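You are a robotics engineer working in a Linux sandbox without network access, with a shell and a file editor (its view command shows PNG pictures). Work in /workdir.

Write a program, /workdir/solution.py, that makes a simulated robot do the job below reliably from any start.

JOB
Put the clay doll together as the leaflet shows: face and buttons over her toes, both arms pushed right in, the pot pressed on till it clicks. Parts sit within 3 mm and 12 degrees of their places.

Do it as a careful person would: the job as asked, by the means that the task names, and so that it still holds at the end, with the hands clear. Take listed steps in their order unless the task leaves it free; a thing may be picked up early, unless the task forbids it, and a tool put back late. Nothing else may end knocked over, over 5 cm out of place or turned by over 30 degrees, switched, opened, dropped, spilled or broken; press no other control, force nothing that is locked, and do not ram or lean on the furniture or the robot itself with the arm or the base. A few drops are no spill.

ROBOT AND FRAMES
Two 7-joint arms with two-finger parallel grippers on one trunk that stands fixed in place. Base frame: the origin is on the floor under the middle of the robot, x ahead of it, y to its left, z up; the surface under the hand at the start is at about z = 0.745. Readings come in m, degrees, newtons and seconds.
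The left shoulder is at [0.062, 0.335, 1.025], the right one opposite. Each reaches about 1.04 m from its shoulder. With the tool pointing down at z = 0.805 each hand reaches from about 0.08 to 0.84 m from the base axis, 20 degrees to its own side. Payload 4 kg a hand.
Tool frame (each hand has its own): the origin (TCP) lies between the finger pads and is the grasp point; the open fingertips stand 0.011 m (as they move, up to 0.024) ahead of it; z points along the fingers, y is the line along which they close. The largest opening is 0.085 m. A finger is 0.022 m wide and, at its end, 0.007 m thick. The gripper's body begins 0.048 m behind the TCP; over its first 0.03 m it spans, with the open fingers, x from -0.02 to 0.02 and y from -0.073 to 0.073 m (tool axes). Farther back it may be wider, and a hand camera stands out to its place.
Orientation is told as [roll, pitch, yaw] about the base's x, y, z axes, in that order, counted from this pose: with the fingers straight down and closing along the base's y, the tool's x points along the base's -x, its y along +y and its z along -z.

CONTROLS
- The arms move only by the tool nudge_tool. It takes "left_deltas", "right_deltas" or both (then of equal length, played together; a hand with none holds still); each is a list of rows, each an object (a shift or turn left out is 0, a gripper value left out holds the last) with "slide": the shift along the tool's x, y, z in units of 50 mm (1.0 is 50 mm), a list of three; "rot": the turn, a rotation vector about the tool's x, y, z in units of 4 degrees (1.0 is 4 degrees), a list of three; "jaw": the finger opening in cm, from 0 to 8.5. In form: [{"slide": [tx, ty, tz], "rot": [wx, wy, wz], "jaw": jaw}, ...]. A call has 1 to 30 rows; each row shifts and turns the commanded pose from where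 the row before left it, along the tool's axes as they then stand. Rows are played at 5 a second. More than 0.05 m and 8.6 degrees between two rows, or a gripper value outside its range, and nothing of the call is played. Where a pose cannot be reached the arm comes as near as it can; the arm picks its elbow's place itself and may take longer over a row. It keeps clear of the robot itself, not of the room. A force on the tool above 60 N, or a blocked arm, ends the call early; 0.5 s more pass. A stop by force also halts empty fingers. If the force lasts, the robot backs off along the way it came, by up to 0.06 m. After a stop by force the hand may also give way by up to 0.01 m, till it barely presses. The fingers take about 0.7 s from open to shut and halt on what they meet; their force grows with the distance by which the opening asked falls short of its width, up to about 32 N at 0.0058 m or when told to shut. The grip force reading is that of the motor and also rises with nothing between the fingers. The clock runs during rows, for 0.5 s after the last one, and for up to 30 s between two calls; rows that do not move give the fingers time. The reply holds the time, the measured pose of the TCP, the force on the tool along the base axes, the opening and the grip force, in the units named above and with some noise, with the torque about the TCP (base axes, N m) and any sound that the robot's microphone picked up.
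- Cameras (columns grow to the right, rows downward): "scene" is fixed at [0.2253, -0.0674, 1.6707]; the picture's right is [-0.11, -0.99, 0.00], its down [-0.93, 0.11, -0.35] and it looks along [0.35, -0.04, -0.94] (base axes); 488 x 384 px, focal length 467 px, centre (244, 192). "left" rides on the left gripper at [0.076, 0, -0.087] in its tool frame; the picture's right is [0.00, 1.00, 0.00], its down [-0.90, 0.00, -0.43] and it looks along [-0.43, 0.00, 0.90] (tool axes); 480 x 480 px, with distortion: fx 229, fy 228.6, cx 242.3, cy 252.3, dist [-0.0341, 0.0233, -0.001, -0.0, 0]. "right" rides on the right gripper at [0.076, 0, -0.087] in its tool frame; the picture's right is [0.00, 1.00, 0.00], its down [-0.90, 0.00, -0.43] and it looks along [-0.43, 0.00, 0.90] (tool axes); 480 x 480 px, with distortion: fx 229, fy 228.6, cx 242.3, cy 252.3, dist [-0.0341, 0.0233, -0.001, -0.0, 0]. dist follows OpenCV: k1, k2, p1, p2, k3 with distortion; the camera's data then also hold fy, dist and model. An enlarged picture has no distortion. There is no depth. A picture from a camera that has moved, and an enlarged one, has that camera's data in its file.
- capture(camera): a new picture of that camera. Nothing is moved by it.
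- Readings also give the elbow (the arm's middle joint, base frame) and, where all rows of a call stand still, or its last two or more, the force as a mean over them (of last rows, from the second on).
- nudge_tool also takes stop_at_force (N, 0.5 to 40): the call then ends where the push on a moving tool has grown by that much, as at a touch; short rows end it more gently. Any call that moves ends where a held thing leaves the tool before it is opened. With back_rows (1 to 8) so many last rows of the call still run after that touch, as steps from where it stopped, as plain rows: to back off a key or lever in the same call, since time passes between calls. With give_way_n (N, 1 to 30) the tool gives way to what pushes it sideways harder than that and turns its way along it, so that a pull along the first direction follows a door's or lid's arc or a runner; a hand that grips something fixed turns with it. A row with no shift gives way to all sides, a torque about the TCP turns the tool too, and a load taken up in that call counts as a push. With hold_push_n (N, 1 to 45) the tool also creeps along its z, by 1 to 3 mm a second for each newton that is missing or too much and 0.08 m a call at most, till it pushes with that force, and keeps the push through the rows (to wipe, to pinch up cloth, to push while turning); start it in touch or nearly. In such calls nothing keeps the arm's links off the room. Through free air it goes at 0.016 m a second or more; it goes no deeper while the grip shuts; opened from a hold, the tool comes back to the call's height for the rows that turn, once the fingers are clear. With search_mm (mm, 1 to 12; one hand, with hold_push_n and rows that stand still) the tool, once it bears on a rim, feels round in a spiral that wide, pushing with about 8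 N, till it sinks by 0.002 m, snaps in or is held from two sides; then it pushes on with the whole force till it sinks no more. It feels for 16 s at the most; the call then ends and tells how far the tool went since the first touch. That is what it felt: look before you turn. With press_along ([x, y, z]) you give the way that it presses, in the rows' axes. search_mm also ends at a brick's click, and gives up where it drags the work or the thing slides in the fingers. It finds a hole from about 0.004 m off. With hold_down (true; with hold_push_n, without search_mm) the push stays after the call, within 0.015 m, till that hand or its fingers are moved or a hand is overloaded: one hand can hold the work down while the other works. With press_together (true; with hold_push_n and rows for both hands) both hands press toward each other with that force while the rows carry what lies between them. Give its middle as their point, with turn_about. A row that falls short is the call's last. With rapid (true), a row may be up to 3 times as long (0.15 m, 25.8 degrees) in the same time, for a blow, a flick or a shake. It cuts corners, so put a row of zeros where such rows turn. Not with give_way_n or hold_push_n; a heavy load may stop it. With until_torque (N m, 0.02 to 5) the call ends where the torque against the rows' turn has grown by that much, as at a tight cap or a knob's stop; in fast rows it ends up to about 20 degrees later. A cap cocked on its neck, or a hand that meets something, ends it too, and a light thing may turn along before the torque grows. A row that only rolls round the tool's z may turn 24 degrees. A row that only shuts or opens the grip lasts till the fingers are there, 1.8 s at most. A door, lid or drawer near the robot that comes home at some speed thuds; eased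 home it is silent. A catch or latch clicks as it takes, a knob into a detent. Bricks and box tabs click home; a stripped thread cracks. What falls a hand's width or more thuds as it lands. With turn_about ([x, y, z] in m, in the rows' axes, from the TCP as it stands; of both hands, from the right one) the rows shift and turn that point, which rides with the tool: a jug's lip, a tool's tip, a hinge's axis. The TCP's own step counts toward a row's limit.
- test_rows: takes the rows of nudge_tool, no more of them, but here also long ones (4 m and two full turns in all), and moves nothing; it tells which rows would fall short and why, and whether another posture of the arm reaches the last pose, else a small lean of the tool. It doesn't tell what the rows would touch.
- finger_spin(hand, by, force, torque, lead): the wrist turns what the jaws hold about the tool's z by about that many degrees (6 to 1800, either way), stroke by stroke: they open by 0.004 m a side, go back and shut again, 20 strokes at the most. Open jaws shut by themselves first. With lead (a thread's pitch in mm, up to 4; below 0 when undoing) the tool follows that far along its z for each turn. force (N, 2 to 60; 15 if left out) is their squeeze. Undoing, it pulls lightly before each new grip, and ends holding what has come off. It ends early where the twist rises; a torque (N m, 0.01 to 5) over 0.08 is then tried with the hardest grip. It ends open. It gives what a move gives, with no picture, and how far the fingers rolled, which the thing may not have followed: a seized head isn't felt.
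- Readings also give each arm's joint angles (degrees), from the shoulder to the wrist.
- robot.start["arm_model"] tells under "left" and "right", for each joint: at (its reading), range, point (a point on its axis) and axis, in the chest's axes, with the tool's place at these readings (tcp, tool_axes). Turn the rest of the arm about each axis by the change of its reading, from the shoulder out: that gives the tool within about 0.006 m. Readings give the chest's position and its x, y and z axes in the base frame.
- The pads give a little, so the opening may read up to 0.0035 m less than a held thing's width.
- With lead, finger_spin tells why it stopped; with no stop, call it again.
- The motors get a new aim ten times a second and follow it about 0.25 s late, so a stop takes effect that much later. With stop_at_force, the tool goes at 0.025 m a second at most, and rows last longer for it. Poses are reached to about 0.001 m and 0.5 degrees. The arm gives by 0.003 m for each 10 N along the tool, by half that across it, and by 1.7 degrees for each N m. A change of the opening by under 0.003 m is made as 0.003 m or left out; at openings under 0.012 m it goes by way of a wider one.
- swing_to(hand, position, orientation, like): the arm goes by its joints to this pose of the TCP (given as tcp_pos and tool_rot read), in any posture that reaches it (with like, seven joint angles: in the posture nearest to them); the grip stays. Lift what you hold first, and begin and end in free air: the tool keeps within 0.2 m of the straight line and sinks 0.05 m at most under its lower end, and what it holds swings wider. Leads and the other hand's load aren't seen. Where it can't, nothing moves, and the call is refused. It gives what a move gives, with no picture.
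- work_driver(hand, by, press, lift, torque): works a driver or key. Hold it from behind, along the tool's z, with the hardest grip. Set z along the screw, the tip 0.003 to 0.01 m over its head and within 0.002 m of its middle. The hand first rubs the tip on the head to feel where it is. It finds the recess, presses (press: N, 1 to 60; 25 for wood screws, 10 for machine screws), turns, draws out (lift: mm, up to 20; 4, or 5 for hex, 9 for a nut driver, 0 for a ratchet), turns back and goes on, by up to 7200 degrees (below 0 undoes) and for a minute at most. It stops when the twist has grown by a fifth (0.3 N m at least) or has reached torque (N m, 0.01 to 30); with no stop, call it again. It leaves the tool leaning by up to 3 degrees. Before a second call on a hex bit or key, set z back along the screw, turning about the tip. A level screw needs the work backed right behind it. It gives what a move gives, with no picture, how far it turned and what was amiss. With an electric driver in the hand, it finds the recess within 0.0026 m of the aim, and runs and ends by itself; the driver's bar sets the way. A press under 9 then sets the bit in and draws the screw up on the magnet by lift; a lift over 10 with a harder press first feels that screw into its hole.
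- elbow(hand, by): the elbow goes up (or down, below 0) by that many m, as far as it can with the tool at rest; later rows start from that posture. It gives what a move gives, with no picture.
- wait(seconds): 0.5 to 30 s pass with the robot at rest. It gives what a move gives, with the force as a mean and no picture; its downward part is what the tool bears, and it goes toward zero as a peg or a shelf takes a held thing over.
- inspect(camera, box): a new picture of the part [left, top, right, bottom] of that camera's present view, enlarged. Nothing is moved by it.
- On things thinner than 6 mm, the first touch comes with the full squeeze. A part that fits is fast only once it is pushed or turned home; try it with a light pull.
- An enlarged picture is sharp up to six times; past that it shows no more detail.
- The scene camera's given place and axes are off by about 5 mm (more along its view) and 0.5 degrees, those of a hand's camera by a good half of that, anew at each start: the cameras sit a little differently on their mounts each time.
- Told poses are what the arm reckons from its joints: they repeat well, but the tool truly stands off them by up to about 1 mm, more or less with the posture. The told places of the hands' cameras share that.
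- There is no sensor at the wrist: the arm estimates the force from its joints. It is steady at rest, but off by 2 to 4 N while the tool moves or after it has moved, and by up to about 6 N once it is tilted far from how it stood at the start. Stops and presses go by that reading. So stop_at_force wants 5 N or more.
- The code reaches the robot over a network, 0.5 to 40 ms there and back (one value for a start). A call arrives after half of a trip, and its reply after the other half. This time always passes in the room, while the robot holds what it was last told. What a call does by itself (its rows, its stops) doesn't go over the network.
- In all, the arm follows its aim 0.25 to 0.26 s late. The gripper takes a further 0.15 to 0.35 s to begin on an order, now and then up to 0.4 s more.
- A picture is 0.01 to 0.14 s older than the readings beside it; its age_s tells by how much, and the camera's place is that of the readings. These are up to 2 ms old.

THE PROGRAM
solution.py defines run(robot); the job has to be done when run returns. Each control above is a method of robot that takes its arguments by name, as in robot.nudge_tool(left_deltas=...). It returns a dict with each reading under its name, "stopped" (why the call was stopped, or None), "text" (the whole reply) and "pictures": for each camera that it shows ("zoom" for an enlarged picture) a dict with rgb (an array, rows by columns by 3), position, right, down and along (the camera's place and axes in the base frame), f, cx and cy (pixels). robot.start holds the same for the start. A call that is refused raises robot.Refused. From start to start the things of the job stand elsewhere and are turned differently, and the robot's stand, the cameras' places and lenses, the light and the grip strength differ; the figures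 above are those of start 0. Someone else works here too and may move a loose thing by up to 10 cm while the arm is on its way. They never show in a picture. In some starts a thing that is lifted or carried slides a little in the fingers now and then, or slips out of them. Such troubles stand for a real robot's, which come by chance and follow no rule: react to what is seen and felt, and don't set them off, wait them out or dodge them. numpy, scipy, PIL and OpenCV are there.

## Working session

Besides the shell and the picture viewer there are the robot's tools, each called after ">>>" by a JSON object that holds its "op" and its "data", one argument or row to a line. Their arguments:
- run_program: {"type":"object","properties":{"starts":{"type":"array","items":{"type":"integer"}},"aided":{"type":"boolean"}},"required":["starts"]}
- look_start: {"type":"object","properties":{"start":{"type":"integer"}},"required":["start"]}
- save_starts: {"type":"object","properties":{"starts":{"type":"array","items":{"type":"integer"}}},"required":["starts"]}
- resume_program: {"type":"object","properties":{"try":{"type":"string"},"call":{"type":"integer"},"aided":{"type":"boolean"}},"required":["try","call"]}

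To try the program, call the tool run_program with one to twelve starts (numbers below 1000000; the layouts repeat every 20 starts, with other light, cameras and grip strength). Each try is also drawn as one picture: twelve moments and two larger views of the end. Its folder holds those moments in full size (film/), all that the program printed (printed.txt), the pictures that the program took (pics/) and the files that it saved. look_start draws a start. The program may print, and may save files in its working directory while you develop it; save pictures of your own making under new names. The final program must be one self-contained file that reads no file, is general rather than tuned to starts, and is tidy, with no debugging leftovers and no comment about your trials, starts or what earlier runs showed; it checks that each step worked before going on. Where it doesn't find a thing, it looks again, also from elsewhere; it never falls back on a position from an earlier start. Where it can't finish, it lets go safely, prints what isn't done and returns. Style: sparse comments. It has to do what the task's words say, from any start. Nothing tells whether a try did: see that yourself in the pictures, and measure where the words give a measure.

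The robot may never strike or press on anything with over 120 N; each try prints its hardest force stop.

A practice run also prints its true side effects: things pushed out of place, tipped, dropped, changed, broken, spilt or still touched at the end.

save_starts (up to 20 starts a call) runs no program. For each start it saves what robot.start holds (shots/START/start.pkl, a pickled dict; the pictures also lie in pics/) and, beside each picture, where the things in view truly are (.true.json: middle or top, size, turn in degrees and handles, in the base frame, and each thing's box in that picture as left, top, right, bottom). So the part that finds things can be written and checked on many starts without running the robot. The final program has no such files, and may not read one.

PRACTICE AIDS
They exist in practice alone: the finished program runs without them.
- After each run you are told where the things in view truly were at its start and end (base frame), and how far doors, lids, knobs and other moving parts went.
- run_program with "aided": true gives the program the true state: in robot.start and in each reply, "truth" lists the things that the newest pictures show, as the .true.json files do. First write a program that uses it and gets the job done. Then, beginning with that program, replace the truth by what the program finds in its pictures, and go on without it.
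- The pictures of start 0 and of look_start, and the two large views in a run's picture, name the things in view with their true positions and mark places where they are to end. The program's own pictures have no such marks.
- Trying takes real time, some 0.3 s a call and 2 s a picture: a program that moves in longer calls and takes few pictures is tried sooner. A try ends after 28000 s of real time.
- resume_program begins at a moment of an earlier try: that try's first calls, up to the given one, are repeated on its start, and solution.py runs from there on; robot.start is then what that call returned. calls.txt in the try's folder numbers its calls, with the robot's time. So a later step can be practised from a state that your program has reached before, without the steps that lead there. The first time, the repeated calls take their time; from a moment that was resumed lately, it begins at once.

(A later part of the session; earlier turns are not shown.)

```bash
cd /workdir; ls; wc -l src/*.py; cat build.sh; cat dbg.py; cat ed.py; cat py
```

```text
__pycache__
base.py
build.sh
dbg.py
ed.py
exp.py
exp_base.py
last.sh
lib0.py
mont.py
old
pics
py
runs
shapes_t.py
shots
solution.py
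src
start0
tune.py
tune_state.bak
tune_state.pkl
   81 src/a_head.py
   75 src/b_kin.py
  127 src/c_mesh.py
  145 src/d_shapes.py
  324 src/e_vision.py
   84 src/f_parts.py
  250 src/g_robot.py
  154 src/h_find.py
  277 src/i_job.py
 1517 total
#!/bin/bash
# build.sh [extra files]: solution.py = src/*.py + extras (none = final)
cd /workdir; cat src/*.py "$@" > solution.py; python3 -m py_compile solution.py; wc -l solution.py

# ---- development only
import time,pickle,traceback,sys
np.set_printoptions(precision=2,suppress=True,linewidth=200)
D=dict(cell=None,n=0,calls=0,verbose=0,pics=1,truth={})
def log(*a): print(f"[{D['calls']} {D['cell'].readings['time']:.0f}s]",*a,flush=True)
def ypr(T): return Rotation.from_matrix(T[:3,:3]).as_euler('xyz',degrees=True)
def draw(v):
    im=(255*(v.rgb[...,::-1]/255.)**.75).astype(np.uint8).copy()
    for g in v.groups:
      for t in g:
        for p,o in zip(v.project(v.outline(t)[0]),v.support(t)): cv2.circle(im,tuple(np.rint(p*8).astype(int)),6,(0,255,0) if o else (255,255,0),-1,cv2.LINE_AA,3)
    return im
def shot(views,tag):
    if not D['pics']: return
    ims=[cv2.resize(draw(v),(480,480)) for v in views];cols=min(len(ims),6);ims+=[ims[0]*0]*(-len(ims)%cols)
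    cv2.imwrite(f"d{D['calls']:04d}_{D['n']:03d}_{tag.replace(' ','_')}.jpg",np.vstack([np.hstack(ims[k:k+cols]) for k in range(0,len(ims),cols)]));D['n']+=1
def tru(t):
    for n,x in D['truth'].items():
        if n.endswith(t.name): return f"TRUE d{(t.centre-x['centre'])*1000} yaw {x['yaw']+90} tilt {x['tilt']}"
    return ''
def desc(t): return f"{t.name} {t.T[:3,3]*1000} {ypr(t.T)} {tru(t)}"
def wrap(owner,name,after=None,before=None):
    f=owner[name] if isinstance(owner,dict) else getattr(owner,name)
    def g(*a,**k):
        if before: before(*a,**k)
        try: r=f(*a,**k)
        except Trouble as e:
            if not hasattr(e,'told'): e.told=1;log('TROUBLE in',name,':',e)
            raise
        if after: after(r,*a,**k)
        return r
    if isinstance(owner,dict): owner[name]=g
    else: setattr(owner,name,g)
wrap(Cell,'__init__',lambda r,s,*a:D.update(cell=s))
def _call(r,s,c,**k):
    D['calls']+=1
    for t in r.get('truth') or []: D['truth'][t['name']]=t
    ex={k:v for k,v in r.items() if k=='heard' or 'reach' in k or k=='stopped' and v}
    if ex: log('  !',c,ex)
wrap(Cell,'call',_call)
def _play(r,a,poses,jaw=None):
    if D['verbose'] or np.abs(a.force).max()>9: log('   ',a.name[0],sys._getframe(2).f_code.co_name,len(poses),a.tool[:3,3]*1000,'off',(a.tool[:3,3]-a.aim[:3,3])*1000,f'{gap(a.tool,a.aim)[1]:.1f}','F',a.force,'w',a.opening)
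wrap(Arm,'play',_play)
def _travel(r,s,a,goal):
    q=a.chain.postures(goal[None]);z=goal[:3,2]
    if D['verbose']>=0: log('  travel',a.name,goal[:3,3]*1000,f'az {np.degrees(np.arctan2(z[1],z[0])):.0f} tilt {np.degrees(np.arccos(-z[2])):.0f} cam {goal[2,0]:.1f}',np.degrees(a.joints).round(),np.degrees(q[0][0]-a.joints).round(),q[1])
wrap(Cell,'travel',_travel)
wrap(Cell,'take_view')
def _present(r,views,t):
    log('present' if r else 'ABSENT',f'{agreement(views,t):.2f} {colouring(views,t):.2f}',desc(t));shot(views,t.name)
wrap(globals(),'present',_present)
wrap(globals(),'sightings',lambda r,t,views,l:(log('sightings',t.name,np.array(r)*1000),shot(views,'over')))
wrap(Lookout,'calibrate',lambda r,s,a:(log('trim',a.name,a.trim[:3,3]*1000,ypr(a.trim),np.array([agreement([v],g[0]) for v in r for g in v.groups])),shot(r,'fingers')))
wrap(Lookout,'inspect_kit',lambda r,s,f:[log('trim',a.name,a.trim[:3,3]*1000,ypr(a.trim)) for a in s.arms]+[log(desc(t)) for t in s.known()])
wrap(Lookout,'find_leaflet',lambda r,s,views:(log(desc(s.board),desc(s.leaflet)),shot([v.of([s.leaflet],[s.board]) for v in views],'leaflet')))
def _rel(s,a,views):
    p=a.load;R=inv(s.seat(p))@p.T
    log('  REL',R[:3,3]*1000,ypr(R),'doll',desc(s.plinth),np.array([agreement([v],s.plinth) for v in views]));shot(views,'rel')
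D['rel']=_rel
def _grasp(s,a,p,g,w,play):
    z=(p.T@g)[:3,2];log('GRASP',p.name,a.name,f'az {np.degrees(np.arctan2(z[1],z[0])):.0f} tilt {np.degrees(np.arccos(-z[2])):.0f}','axis',g[:3,1],'centre in tool',apply(inv(g),p.mesh.centre)*1000)
wrap(Handler,'grasp',lambda r,s,a,*k:log('  shut',a.opening,a.force),_grasp)
def sub(f,a,b):
    f='/workdir/'+f;s=open(f).read();assert s.count(a)==1,(f,a,s.count(a));open(f,'w').write(s.replace(a,b))
def cut(f,a,b,new):
    f='/workdir/'+f;s=open(f).read();i=s.index(a);j=s.index(b,i) if b else len(s);open(f,'w').write(s[:i]+new+s[j:])
#!/bin/bash
cd /workdir; export OMP_NUM_THREADS=1 OPENBLAS_NUM_THREADS=1 PYTHONPATH=$PYTHONPATH:/workdir; rm -f /tmp/a.png; exec python3 "$@"
```

```bash
cd /workdir; cat src/a_head.py src/b_kin.py src/c_mesh.py src/d_shapes.py
```

```text
"""Assembles the clay doll: skirt, belt, bodice, necklace, head, pad, pot, then both arms."""
from contextlib import suppress
from copy import copy
from functools import cached_property, lru_cache
from itertools import product

import cv2
import numpy as np
from scipy.interpolate import CubicSpline
from scipy.spatial import cKDTree
from scipy.spatial.transform import Rotation

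MM = 1e-3
EX, EY, EZ = np.eye(3)
TOOL_DOWN = np.diag([-1.0, 1.0, -1.0])
HANDS = ("left", "right")
TABLE = 0.745


class Trouble(Exception):
    """A step did not work; it may be tried again."""


# ---------------------------------------------------------------- poses

def unit(v):
    v = np.asarray(v, float)
    return v / np.maximum(np.linalg.norm(v, axis=-1, keepdims=True), 1e-12)


def pose(p=(0, 0, 0), R=None):
    T = np.eye(4)
    T[:3, 3] = p
    if R is not None:
        T[:3, :3] = R
    return T


def turn(axis, degrees):
    return Rotation.from_rotvec(unit(axis) * np.radians(degrees)).as_matrix()


def inv(T):
    return pose(-T[:3, :3].T @ T[:3, 3], T[:3, :3].T)


def apply(T, points):
    return np.asarray(points, float) @ T[:3, :3].T + T[:3, 3]


def shifted(T, by):
    return pose(T[:3, 3] + by, T[:3, :3])


def rotvec(R):
    return Rotation.from_matrix(R).as_rotvec()


def twist(x):
    return pose(x[:3], Rotation.from_rotvec(x[3:]).as_matrix())


def gap(A, B):
    """Distance (m) and angle (degrees) between two poses."""
    return np.linalg.norm(A[:3, 3] - B[:3, 3]), np.degrees(np.linalg.norm(rotvec(A[:3, :3].T @ B[:3, :3])))


def between(A, B, step, degrees):
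    """Evenly spaced poses on the straight way from A (left out) to B."""
    d, a = gap(A, B)
    n = int(max(1, np.ceil(d / step), np.ceil(a / degrees)))
    w = rotvec(A[:3, :3].T @ B[:3, :3])
    return [pose(A[:3, 3] + (B[:3, 3] - A[:3, 3]) * k / n, A[:3, :3] @ Rotation.from_rotvec(w * k / n).as_matrix())
            for k in range(1, n + 1)]


def aim(azimuth, tilt, flipped=False):
    """Tool axes for fingers that lean from straight down toward an azimuth; flipped puts the camera on top."""
    R = turn(EZ, azimuth) @ turn(EY, -tilt) @ TOOL_DOWN
    return R @ turn(EZ, 180) if flipped else R


# ---------------------------------------------------------------- kinematics

EASY_POSTURES = np.radians([[-5, 40, -18, 90, 0, 65, roll] for roll in (-100, 10, 110)])


class Chain:
    """One arm's kinematics, for many postures (radians) at a time. Elbow and wrist stay bent, and to one side."""

    def __init__(self, model, chest):
        self.home = np.radians(model["at"])
        self.low, self.high = np.radians(np.array(model["range"]) + [8, -8]).T
        self.low[[3, 5]] = np.radians([30, 12])
        self.points = apply(chest, model["point"])
        self.axes = unit(np.array(model["axis"]) @ chest[:3, :3].T)
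        self.tool = chest @ pose(model["tcp"], Rotation.from_matrix(np.array(model["tool_axes"]).T).as_matrix())
        self.skew = np.cross(np.eye(3)[None], self.axes[:, None])
        self.side = np.sign(self.points[0, 1])

    def forward(self, q):
        """Tool axes, tool place, and each joint's place and axis."""
        d = (np.atleast_2d(q) - self.home)[:, :, None, None]
        steps = np.eye(3) + np.sin(d) * self.skew + (1 - np.cos(d)) * (self.skew @ self.skew)
        R, p = np.tile(np.eye(3), (len(d), 1, 1)), np.zeros((len(d), 3))
        points, axes = [], []
        for j in range(7):
            points.append(R @ self.points[j] + p)
            axes.append(R @ self.axes[j])
            R = R @ steps[:, j]
            p = points[-1] - R @ self.points[j]
        return R @ self.tool[:3, :3], R @ self.tool[:3, 3] + p, np.stack(points, 1), np.stack(axes, 1)

    def solve(self, goals, seeds):
        """For each goal a posture near its seed, and whether that reaches it."""
        q, busy = np.array(seeds, float), np.arange(len(seeds))
        for _ in range(22):
            R, p, points, axes = self.forward(q[busy])
            miss = np.hstack([goals[busy, :3, 3] - p, 0.3 * rotvec(goals[busy, :3, :3] @ R.transpose(0, 2, 1))])
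            Jt = np.concatenate([np.cross(axes, p[:, None] - points), 0.3 * axes], 2)
            eager = Jt * np.array([1, 1, 1, 1, 3, 3, 3])[:, None]
            dq = (eager @ np.linalg.solve(Jt.transpose(0, 2, 1) @ eager + 2e-4 * np.eye(6), miss[..., None]))[..., 0]
            dq *= np.minimum(1, 0.5 / (np.abs(dq).max(1, keepdims=True) + 1e-9))
            q[busy] = np.clip(q[busy] + dq, self.low, self.high)
            busy = busy[np.linalg.norm(miss, axis=1) > 5e-4]
            if not len(busy):
                break
        return q, ~np.isin(np.arange(len(q)), busy)

    def strain(self, q):
        """Low for postures with the elbow up, the wrist clear of the trunk and all joints far from their ends."""
        joints = self.forward(q)[2]
        elbow, wrist = joints[:, 3], joints[:, 5]
        margins = np.degrees(np.minimum(q - self.low, self.high - q))
        return ((np.maximum(0, [30, 30, 30, 15, 40, 20, 40] - margins) ** 2).sum(1) / 400
                + 60 * np.maximum(0, self.points[1, 2] + 0.15 - elbow[:, 2]) ** 2
                + 60 * np.maximum(0, 0.2 - self.side * elbow[:, 1]) ** 2
                + 40 * np.maximum(0, -self.side * wrist[:, 1]) ** 2
                + 400 * np.maximum(0, 0.27 - wrist[:, 0]) ** 2)

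    def postures(self, goals):
        """The easiest posture for each goal, and its strain; that is infinite where the goal is out of reach."""
        n, m = len(goals), len(EASY_POSTURES)
        q, reached = self.solve(np.repeat(goals, m, 0), np.tile(EASY_POSTURES, (n, 1)))
        strain = np.where(reached, self.strain(q), np.inf).reshape(n, m)
        return q.reshape(n, m, 7)[np.arange(n), strain.argmin(1)], strain.min(1)

    def sweep(self, first, last):
        """The tool's poses while the joints go evenly from one posture to another."""
        R, p, _, _ = self.forward(np.linspace(first, last, int(np.abs(last - first).sum() / 0.04) + 2))
        poses = [pose(p[0], R[0])]
        for T in map(pose, p, R):
            distance, angle = gap(poses[-1], T)
            if distance > 0.02 or angle > 5:
                poses.append(T)
        return poses[1:]

# ---------------------------------------------------------------- shapes

# Each colour: two ends in the plane of (red - green, green - blue) / mean, a width, and a range of brightness.
COLOURS = {
    "purple": ((0.23, -0.41), (0.31, -0.41), 0.06, (-1, 2)),
    "green": ((-0.25, 0.25), (-0.62, 0.6), 0.1, (-1, 2)),
    "blue": ((-0.25, -0.07), (-0.19, -0.16), 0.055, (-1, 2)),
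    "wood": ((0.2, 0.28), (0.28, 0.35), 0.06, (-1, 2)),
    "skin": ((0.32, 0.43), (0.52, 0.48), 0.075, (-1, 2)),
    "ochre": ((0.48, 0.72), (0.52, 1.1), 0.11, (-1, 2)),
    "gold": ((-0.15, 0.2), (0.33, 0.65), 0.1, (0.2, 2)),
    "white": ((-0.05, 0.07), (0.03, 0.02), 0.06, (0.35, 2)),
    "crimson": ((0.8, -0.22), (1.3, -0.4), 0.1, (-1, 2)),
    "red": ((1.25, -0.02), (1.85, -0.04), 0.08, (-1, 2)),
    "black": ((0, 0.06), (0.12, -0.04), 0.09, (-1, 0.3)),
    "dark": ((0, 0), (1, 0), 2, (-1, 0.45)),
}
PURPLE = np.array([96, 72, 112])


class Mesh:
    """Coloured quads, built from grids of points in mm."""

    def __init__(self, *pieces):
        vertices, quads, colours, count = [], [], [], 0
        for grid, colour in pieces:
            index = count + np.arange(grid[..., 0].size).reshape(grid.shape[:2])
            nxt = np.roll(index, -1, 1)
            quads.append(np.stack([index[:-1], nxt[:-1], nxt[1:], index[1:]], -1).reshape(-1, 4))
            rows = [colour] * (len(grid) - 1) if isinstance(colour, str) else colour
            colours.append(np.repeat([list(COLOURS).index(c) for c in rows], grid.shape[1]))
            vertices.append(grid.reshape(-1, 3) * MM)
            count += index.size
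        self.vertices, self.quads, self.colours = np.vstack(vertices), np.vstack(quads), np.concatenate(colours)
        corners = self.vertices[self.quads]
        cross = np.cross(corners[:, 2] - corners[:, 0], corners[:, 3] - corners[:, 1])
        self.areas, self.normals, self.middles = np.linalg.norm(cross, axis=1) / 2, unit(cross), corners.mean(1)
        self.centre = (self.vertices.min(0) + self.vertices.max(0)) / 2
        self.radius = np.linalg.norm(self.vertices - self.centre, axis=1).max()

        sides = np.stack([self.quads, np.roll(self.quads, -1, 1)], -1).reshape(-1, 2)
        keys = sides.min(1) * count + sides.max(1)
        first = np.unique(keys, return_index=True)[1]
        last = len(keys) - 1 - np.unique(keys[::-1], return_index=True)[1]
        self.edges, self.flanks = sides[first], np.stack([first, last], 1) // 4
        a, b = self.flanks.T
        self.sharp = (a == b) | ((self.normals[a] * self.normals[b]).sum(1) < 0.6) | (self.colours[a] != self.colours[b])

    def scatter(self, count):
        """Points spread over the surface, and the quads they lie on."""
        rng = np.random.default_rng(0)
        faces = np.searchsorted(np.cumsum(self.areas), (np.arange(count) + 0.5) / count * self.areas.sum())
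        u, v = rng.random((2, count, 1))
        c = self.vertices[self.quads[faces]]
        return (c[:, 0] * (1 - u) + c[:, 1] * u) * (1 - v) + (c[:, 3] * (1 - u) + c[:, 2] * u) * v, faces

    def cloud(self, spacing):
        points = np.vstack([self.vertices, self.scatter(int(4 * self.areas.sum() / spacing ** 2))[0]])
        return points[np.unique(np.floor(points / spacing) @ [1, 1e3, 1e6], return_index=True)[1]]

    @cached_property
    def looks(self):
        """Surface points about the centre, their colours, directions to look from, and the area each shows to each."""
        points, faces = self.scatter(700)
        sides = directions(120)
        shown = np.maximum(0, sides @ self.normals[faces].T) * self.areas.sum() / len(points)
        for row, side in zip(shown, sides):
            row[row > 0] *= ~self.hides(self.centre + 0.2 * side, points[row > 0], 0.1 * MM)
        outer = shown.any(0)
        return points[outer] - self.centre, self.colours[faces[outer]], sides, shown[:, outer]

    def hides(self, eye, points, slack=0.5 * MM):
        """Which of the points this mesh hides from the eye."""
        rays = points - eye
        hidden = np.linalg.norm(np.cross(unit(rays), self.centre - eye), axis=1) < self.radius
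        if hidden.any():
            quads = self.quads[((eye - self.middles) * self.normals).sum(1) > 0]
            corners = self.vertices[np.vstack([quads[:, :3], quads[:, [0, 2, 3]]])] - eye
            duals = np.cross(corners[:, [1, 2, 0]], corners[:, [2, 0, 1]])
            volumes = (duals[:, 0] * corners[:, 0]).sum(1)
            real = np.abs(volumes) > 1e-13
            duals = (duals[real] / volumes[real, None, None]).astype(np.float32)
            a, b, c = (rays[hidden].astype(np.float32) @ m for m in duals.transpose(1, 2, 0))
            limit = 1 + slack / np.linalg.norm(rays[hidden], axis=1, keepdims=True)
            hidden[hidden] = ((a > 0) & (b > 0) & (c > 0) & (a + b + c > limit)).any(1)
        return hidden


def directions(count):
    """Unit vectors spread evenly over all sides."""
    z, a = 1 - (2 * np.arange(count) + 1) / count, np.arange(count) * np.pi * (3 - np.sqrt(5))
    return np.stack([np.sqrt(1 - z * z) * np.cos(a), np.sqrt(1 - z * z) * np.sin(a), z], 1)


def lathe(profile, n=40):
    """Rings of (radius, height) about z; a radius below 0 is the half width of a square ring."""
    a = np.arange(n) * 2 * np.pi / n + np.pi / 4
    ring = np.stack([np.cos(a), np.sin(a), 0 * a], 1)
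    square = ring / np.abs(ring).max(1, keepdims=True)
    return np.array([(ring * r if r >= 0 else square * -r) + z * EZ for r, z in profile])


def ball(centre, radii, n=10):
    a = np.linspace(0, np.pi, n // 2 + 1)
    return lathe(zip(np.sin(a), -np.cos(a)), n) * radii + centre


def block(low, high):
    low, high = np.array(low, float), np.array(high, float)
    return lathe([(0, -1), (-1, -1), (-1, 1), (0, 1)], 4) * (high - low) / 2 + (high + low) / 2


def beads(count, ring, height, radius, colour):
    return [(ball(turn(EZ, 360 * k / count) @ [0, ring, height], radius, 8), colour) for k in range(count)]


def smooth(knots, count):
    return CubicSpline(np.linspace(0, 1, len(knots)), np.array(knots, float))(np.linspace(0, 1, count))


def tube(line, radii, n=16):
    ahead = unit(np.gradient(line, axis=0))
    u = unit(EX - ahead * ahead[:, :1])
    a = np.arange(n)[:, None] * 2 * np.pi / n
    return line[:, None] + np.array(radii)[:, None, None] * (u[:, None] * np.cos(a) + np.cross(ahead, u)[:, None] * np.sin(a))


# Sizes are in mm. A part's origin is the middle of its underside (an arm's: the root of its peg); she faces -x.
HOLE = 3.3
BOARD = np.array([125, 270, 10]) * MM
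FAR = 25 * MM
SOCKET = np.array([0, 16.5, 21.75])
SEATS = {"skirt": (50, 125), "bodice": (50, 205), "necklace": (-55, 125), "belt": (-55, 205),
         "head": (-55, -120), "pad": (-55, -205), "pot": (50, -120)}
ROD_SHOULDER, ROD_TIP, PEG = 153 * MM, 160 * MM, 10 * MM


def make_plinth():
    disc = lathe([(0, 0), (38, 0), (40, 1.5), (40, 11.1), (38.1, 14), (0, 14)], 48)
    rod = lathe([(-3, 14), (-3, 152.2), (-2.15, 153), (2.15, 153), (2.15, 159), (1.1, 160), (0, 160)], 16)
    toes = [(ball((-33.7, y, 15.6), (4.8, 4.6, 4.3), 16), "skin") for y in (-7, 7)]
    return Mesh((disc, "green"), (rod, "wood"), *toes)


def make_skirt():
    wall = smooth([(28.2, 0), (28.1, 10), (26.7, 20), (23.7, 30), (19.5, 40), (13.6, 50)], 13)
    grid = lathe([(-HOLE, 50), (-HOLE, 0), *wall, (-HOLE, 50)], 72)
    pleats = np.cos(12 * np.arctan2(grid[2, :, 1], grid[2, :, 0])) * smooth([0.8, 0.3, 0], 13)[:, None]
    grid[2:-1, :, :2] *= 1 + (pleats / wall[:, :1])[..., None]
    return Mesh((grid, ["dark"] + ["blue"] * 14))


def make_ring(radius, height, colour, trim):
    wall = [(radius - 1.5, 0), (radius, 1.5), (radius, height - 1.5), (radius - 1.5, height)]
    return Mesh((lathe([(-HOLE, height), (-HOLE, 0), *wall, (-HOLE, height)]), ["dark"] + [colour] * 5), *trim)


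def make_bodice():
    wall = [*smooth([(13.75, 0), (15.55, 9), (16.6, 18), (16.85, 24.9)], 8), (13.05, 32)]
    grid = lathe([(-HOLE, 32), (-HOLE, 0), *wall, (-HOLE, 32)])
    grid[2:-1, :, 0] *= 0.77
    socket = lathe([(-2.83, SOCKET[1]), (0, SOCKET[1] + 1)], 4)
    sockets = [(socket @ turn(EX, a).T + SOCKET[2] * EZ, "dark") for a in (-90, 90)]
    buttons = [(ball((-x, 0, 6 + 6 * k), 1.6), "gold") for k, x in enumerate((11.6, 12.05, 12, 11.65))]
    return Mesh((grid, ["dark"] + ["crimson"] * 10), *sockets, *buttons)


def make_head():
    flat = np.arccos(17 / 19.25)
    a = np.linspace(np.pi - flat, flat, 15)
    girth = 19.05 * np.sin(a) - 0.6 * (a < 0.9)
    skull = lathe([(-HOLE, 34), (-HOLE, 0), *zip(girth, 17 + 19.25 * np.cos(a)), (-HOLE, 34)])
    ring = lathe([(1, 0)], 48)[0]
    hairline = np.interp(np.degrees(np.arccos(-ring[:, 0])), [0, 30, 60, 82.5, 105, 180], [42, 57, 79, 116, 119, 135])
    a = np.radians(np.linspace(hairline, 30.3, 12))[..., None]
    hair = 19.8 * np.sin(a) * ring + (16.7 + 19.1 * np.cos(a)) * EZ
    pearls = [(ball([19.1, 0, 14] + 8.2 * turn(EX, 22.5 * k) @ EY, 1.4, 8), "white") for k in range(16)]
    return Mesh((skull, ["dark"] + ["skin"] * 16), (hair, "black"), (ball((21.5, 0, 14), 7.35, 20), "black"), *pearls)


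def make_pot():
    belly = smooth([(7.9, 0), (13.4, 5), (14.85, 11), (13.15, 17), (8.85, 21.35)], 11)
    profile = [(0, 8), (2.4, 8), (2.4, 0), *belly, (10.65, 25), (8.35, 25), (0, 25)]
    return Mesh((lathe(profile), ["dark"] * 2 + ["ochre"] * 13 + ["skin"]))


def make_arm(side, knots):
    line = smooth(knots, 14)
    along = turn(EX, -90 * side).T
    sleeve = lathe([(0, 0), (4.85, 0), (6.35, 2.5), (6.87, 6), (6.2, 9), (4.15, 12), (0, 13.4)], 24) @ along
    peg = lathe([(0, -10), (-1.9, -10), (-2.5, -9), (-2.5, 0)], 4) @ along
    return Mesh((sleeve, "crimson"), (peg, "wood"), (tube(line, np.linspace(4.4, 3.7, 14)), "skin"),
                (ball(line[-1], 4.4, 16), "skin"))


def make_board():
    rings = [(125, 270, -10), (125, 270, 0), (119, 264, 0), (0, 0, 0)]
    slab = np.array([[(x, y, z), (-x, y, z), (-x, -y, z), (x, -y, z)] for x, y, z in rings], float)
    seat = lathe([(8, 0), (8, 8), (2, 8), (2, 17), (0, 17)], 20)
    seats = [(seat + (*spot, 0), "wood") for spot in SEATS.values()]
    return Mesh((slab, ["wood", "wood", "purple"]), (block((41, -213, 0), (59, -187, 57)), "wood"), *seats)


def make_leaflet():
    """Origin: the middle of its foot."""
    return Mesh((block((0, -210, 0), (3, 210, 297)) @ turn(EY, 28).T + 2 * EZ, "white"))


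def make_finger():
    """Origin: the middle of the pad's end; y points out of the grip."""
    a = np.radians(np.linspace(0, 90, 5))
    side = np.vstack([[10.9, 0, -37.3], np.stack([6.2 + 4.7 * np.cos(a), 0 * a, 4.7 * (np.sin(a) - 1)], 1)])
    rim = np.vstack([side * [-1, 1, 1], side[::-1]])
    middle = 0 * rim + rim.mean(0)
    return Mesh((np.array([middle, rim, rim + 6.6 * EY, middle + 6.6 * EY]), "black"))


def fingertip(opening):
    """How far the fingers' ends stand ahead of the TCP."""
    return np.sqrt(0.0575 ** 2 - (opening / 2 - 0.0056) ** 2) - 0.0331


class Gripper:
    """The hand at one opening, as prisms with rounded corners in the tool's frame. The pads come first."""

    def __init__(self, opening):
        w, t = opening / MM / 2, fingertip(opening) / MM
        pad = [((-11, w, t - 37.3), (11, w + 6.6, t), 1, 0)]
        finger = [((-8, w + 6.6, t - 45), (8, w + 13.5, t - 5), 1, 0), ((-15, w - 1, -48), (15, w + 35, t - 38), 1, 0),
                  ((-20, w / 2, -48), (20, w + 14, t - 42), 1, 0)]
        body = [((-20, -74, -80), (20, 74, -47), 1, 0), ((-20, -64, -100), (20, 64, -80), 1, 0),
                ((-39, -39, -135), (39, 39, -95), 2, 39), ((-48, -48, -260), (48, 48, -135), 2, 48),
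                ((-68, -68, -365), (68, 68, -260), 2, 68), ((-54, -22, -122), (-28, 22, -81), 1, 0),
                ((62, -17, -120), (102, 17, -80), 1, 12), ((30, -8, -135), (75, 8, -105), 1, 0),
                ((30, -48, -170), (75, 48, -138), 1, 0)]

        def both(boxes):
            return boxes + [((a[0], -b[1], a[2]), (b[0], -a[1], b[2]), axis, r) for a, b, axis, r in boxes]

        low, high, axes, radii = zip(*both(pad), *both(finger), *body)
        low, high = np.array(low) * MM, np.array(high) * MM
        self.along, self.radii = np.eye(3)[list(axes)], np.array(radii) * MM
        self.middles, self.halves = (low + high) / 2, (high - low) / 2 - (1 - self.along) * self.radii[:, None]
        self.margins = np.repeat([0.3, 1, 3, 5], [2, 2, 4, len(body)]) * MM
        pieces = []
        a = np.radians([1, 45, 89] + np.arange(0, 360, 90)[:, None]).reshape(-1, 1)
        for middle, half, along, radius in zip(self.middles, self.halves, self.along, self.radii):
            out = np.cos(a) * EX + np.sin(a) * np.cross(along, EX)
            ring = (half * np.sign(out) + radius * out)[::1 if radius else 3]
            ends = [0 * ring - half * along, ring - half * along, ring + half * along, 0 * ring + half * along]
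            pieces.append(((middle + np.array(ends)) / MM, "black"))
        self.mesh = Mesh(*pieces)
        self.cloud = np.vstack([Mesh(*pieces[:4]).cloud(3 * MM), Mesh(*pieces[4:]).cloud(14 * MM)])

    def room(self, points):
        """How far the points, in the tool's frame, stay outside of the hand and its margins; FAR at the most."""
        x, y, z = np.abs(points[:, 0]), np.abs(points[:, 1]), points[:, 2]
        points = points[(z < 0.025 + FAR) & (y < 0.08 + FAR) & (x < np.where(z < -0.05, 0.105, 0.025) + FAR)]
        d = np.maximum(np.abs(points[:, None] - self.middles) - self.halves, 0) ** 2
        along = np.einsum("npk,pk->np", d, self.along)
        across = np.maximum(np.sqrt(np.einsum("npk,pk->np", d, 1 - self.along)) - self.radii, 0)
        return (np.sqrt((across ** 2 + along).min(0, initial=1)) - self.margins).min(initial=FAR)


@lru_cache(None)
def gripper_in_mm(opening):
    return Gripper(opening * MM)


def gripper(opening):
    return gripper_in_mm(round(opening / MM))
```

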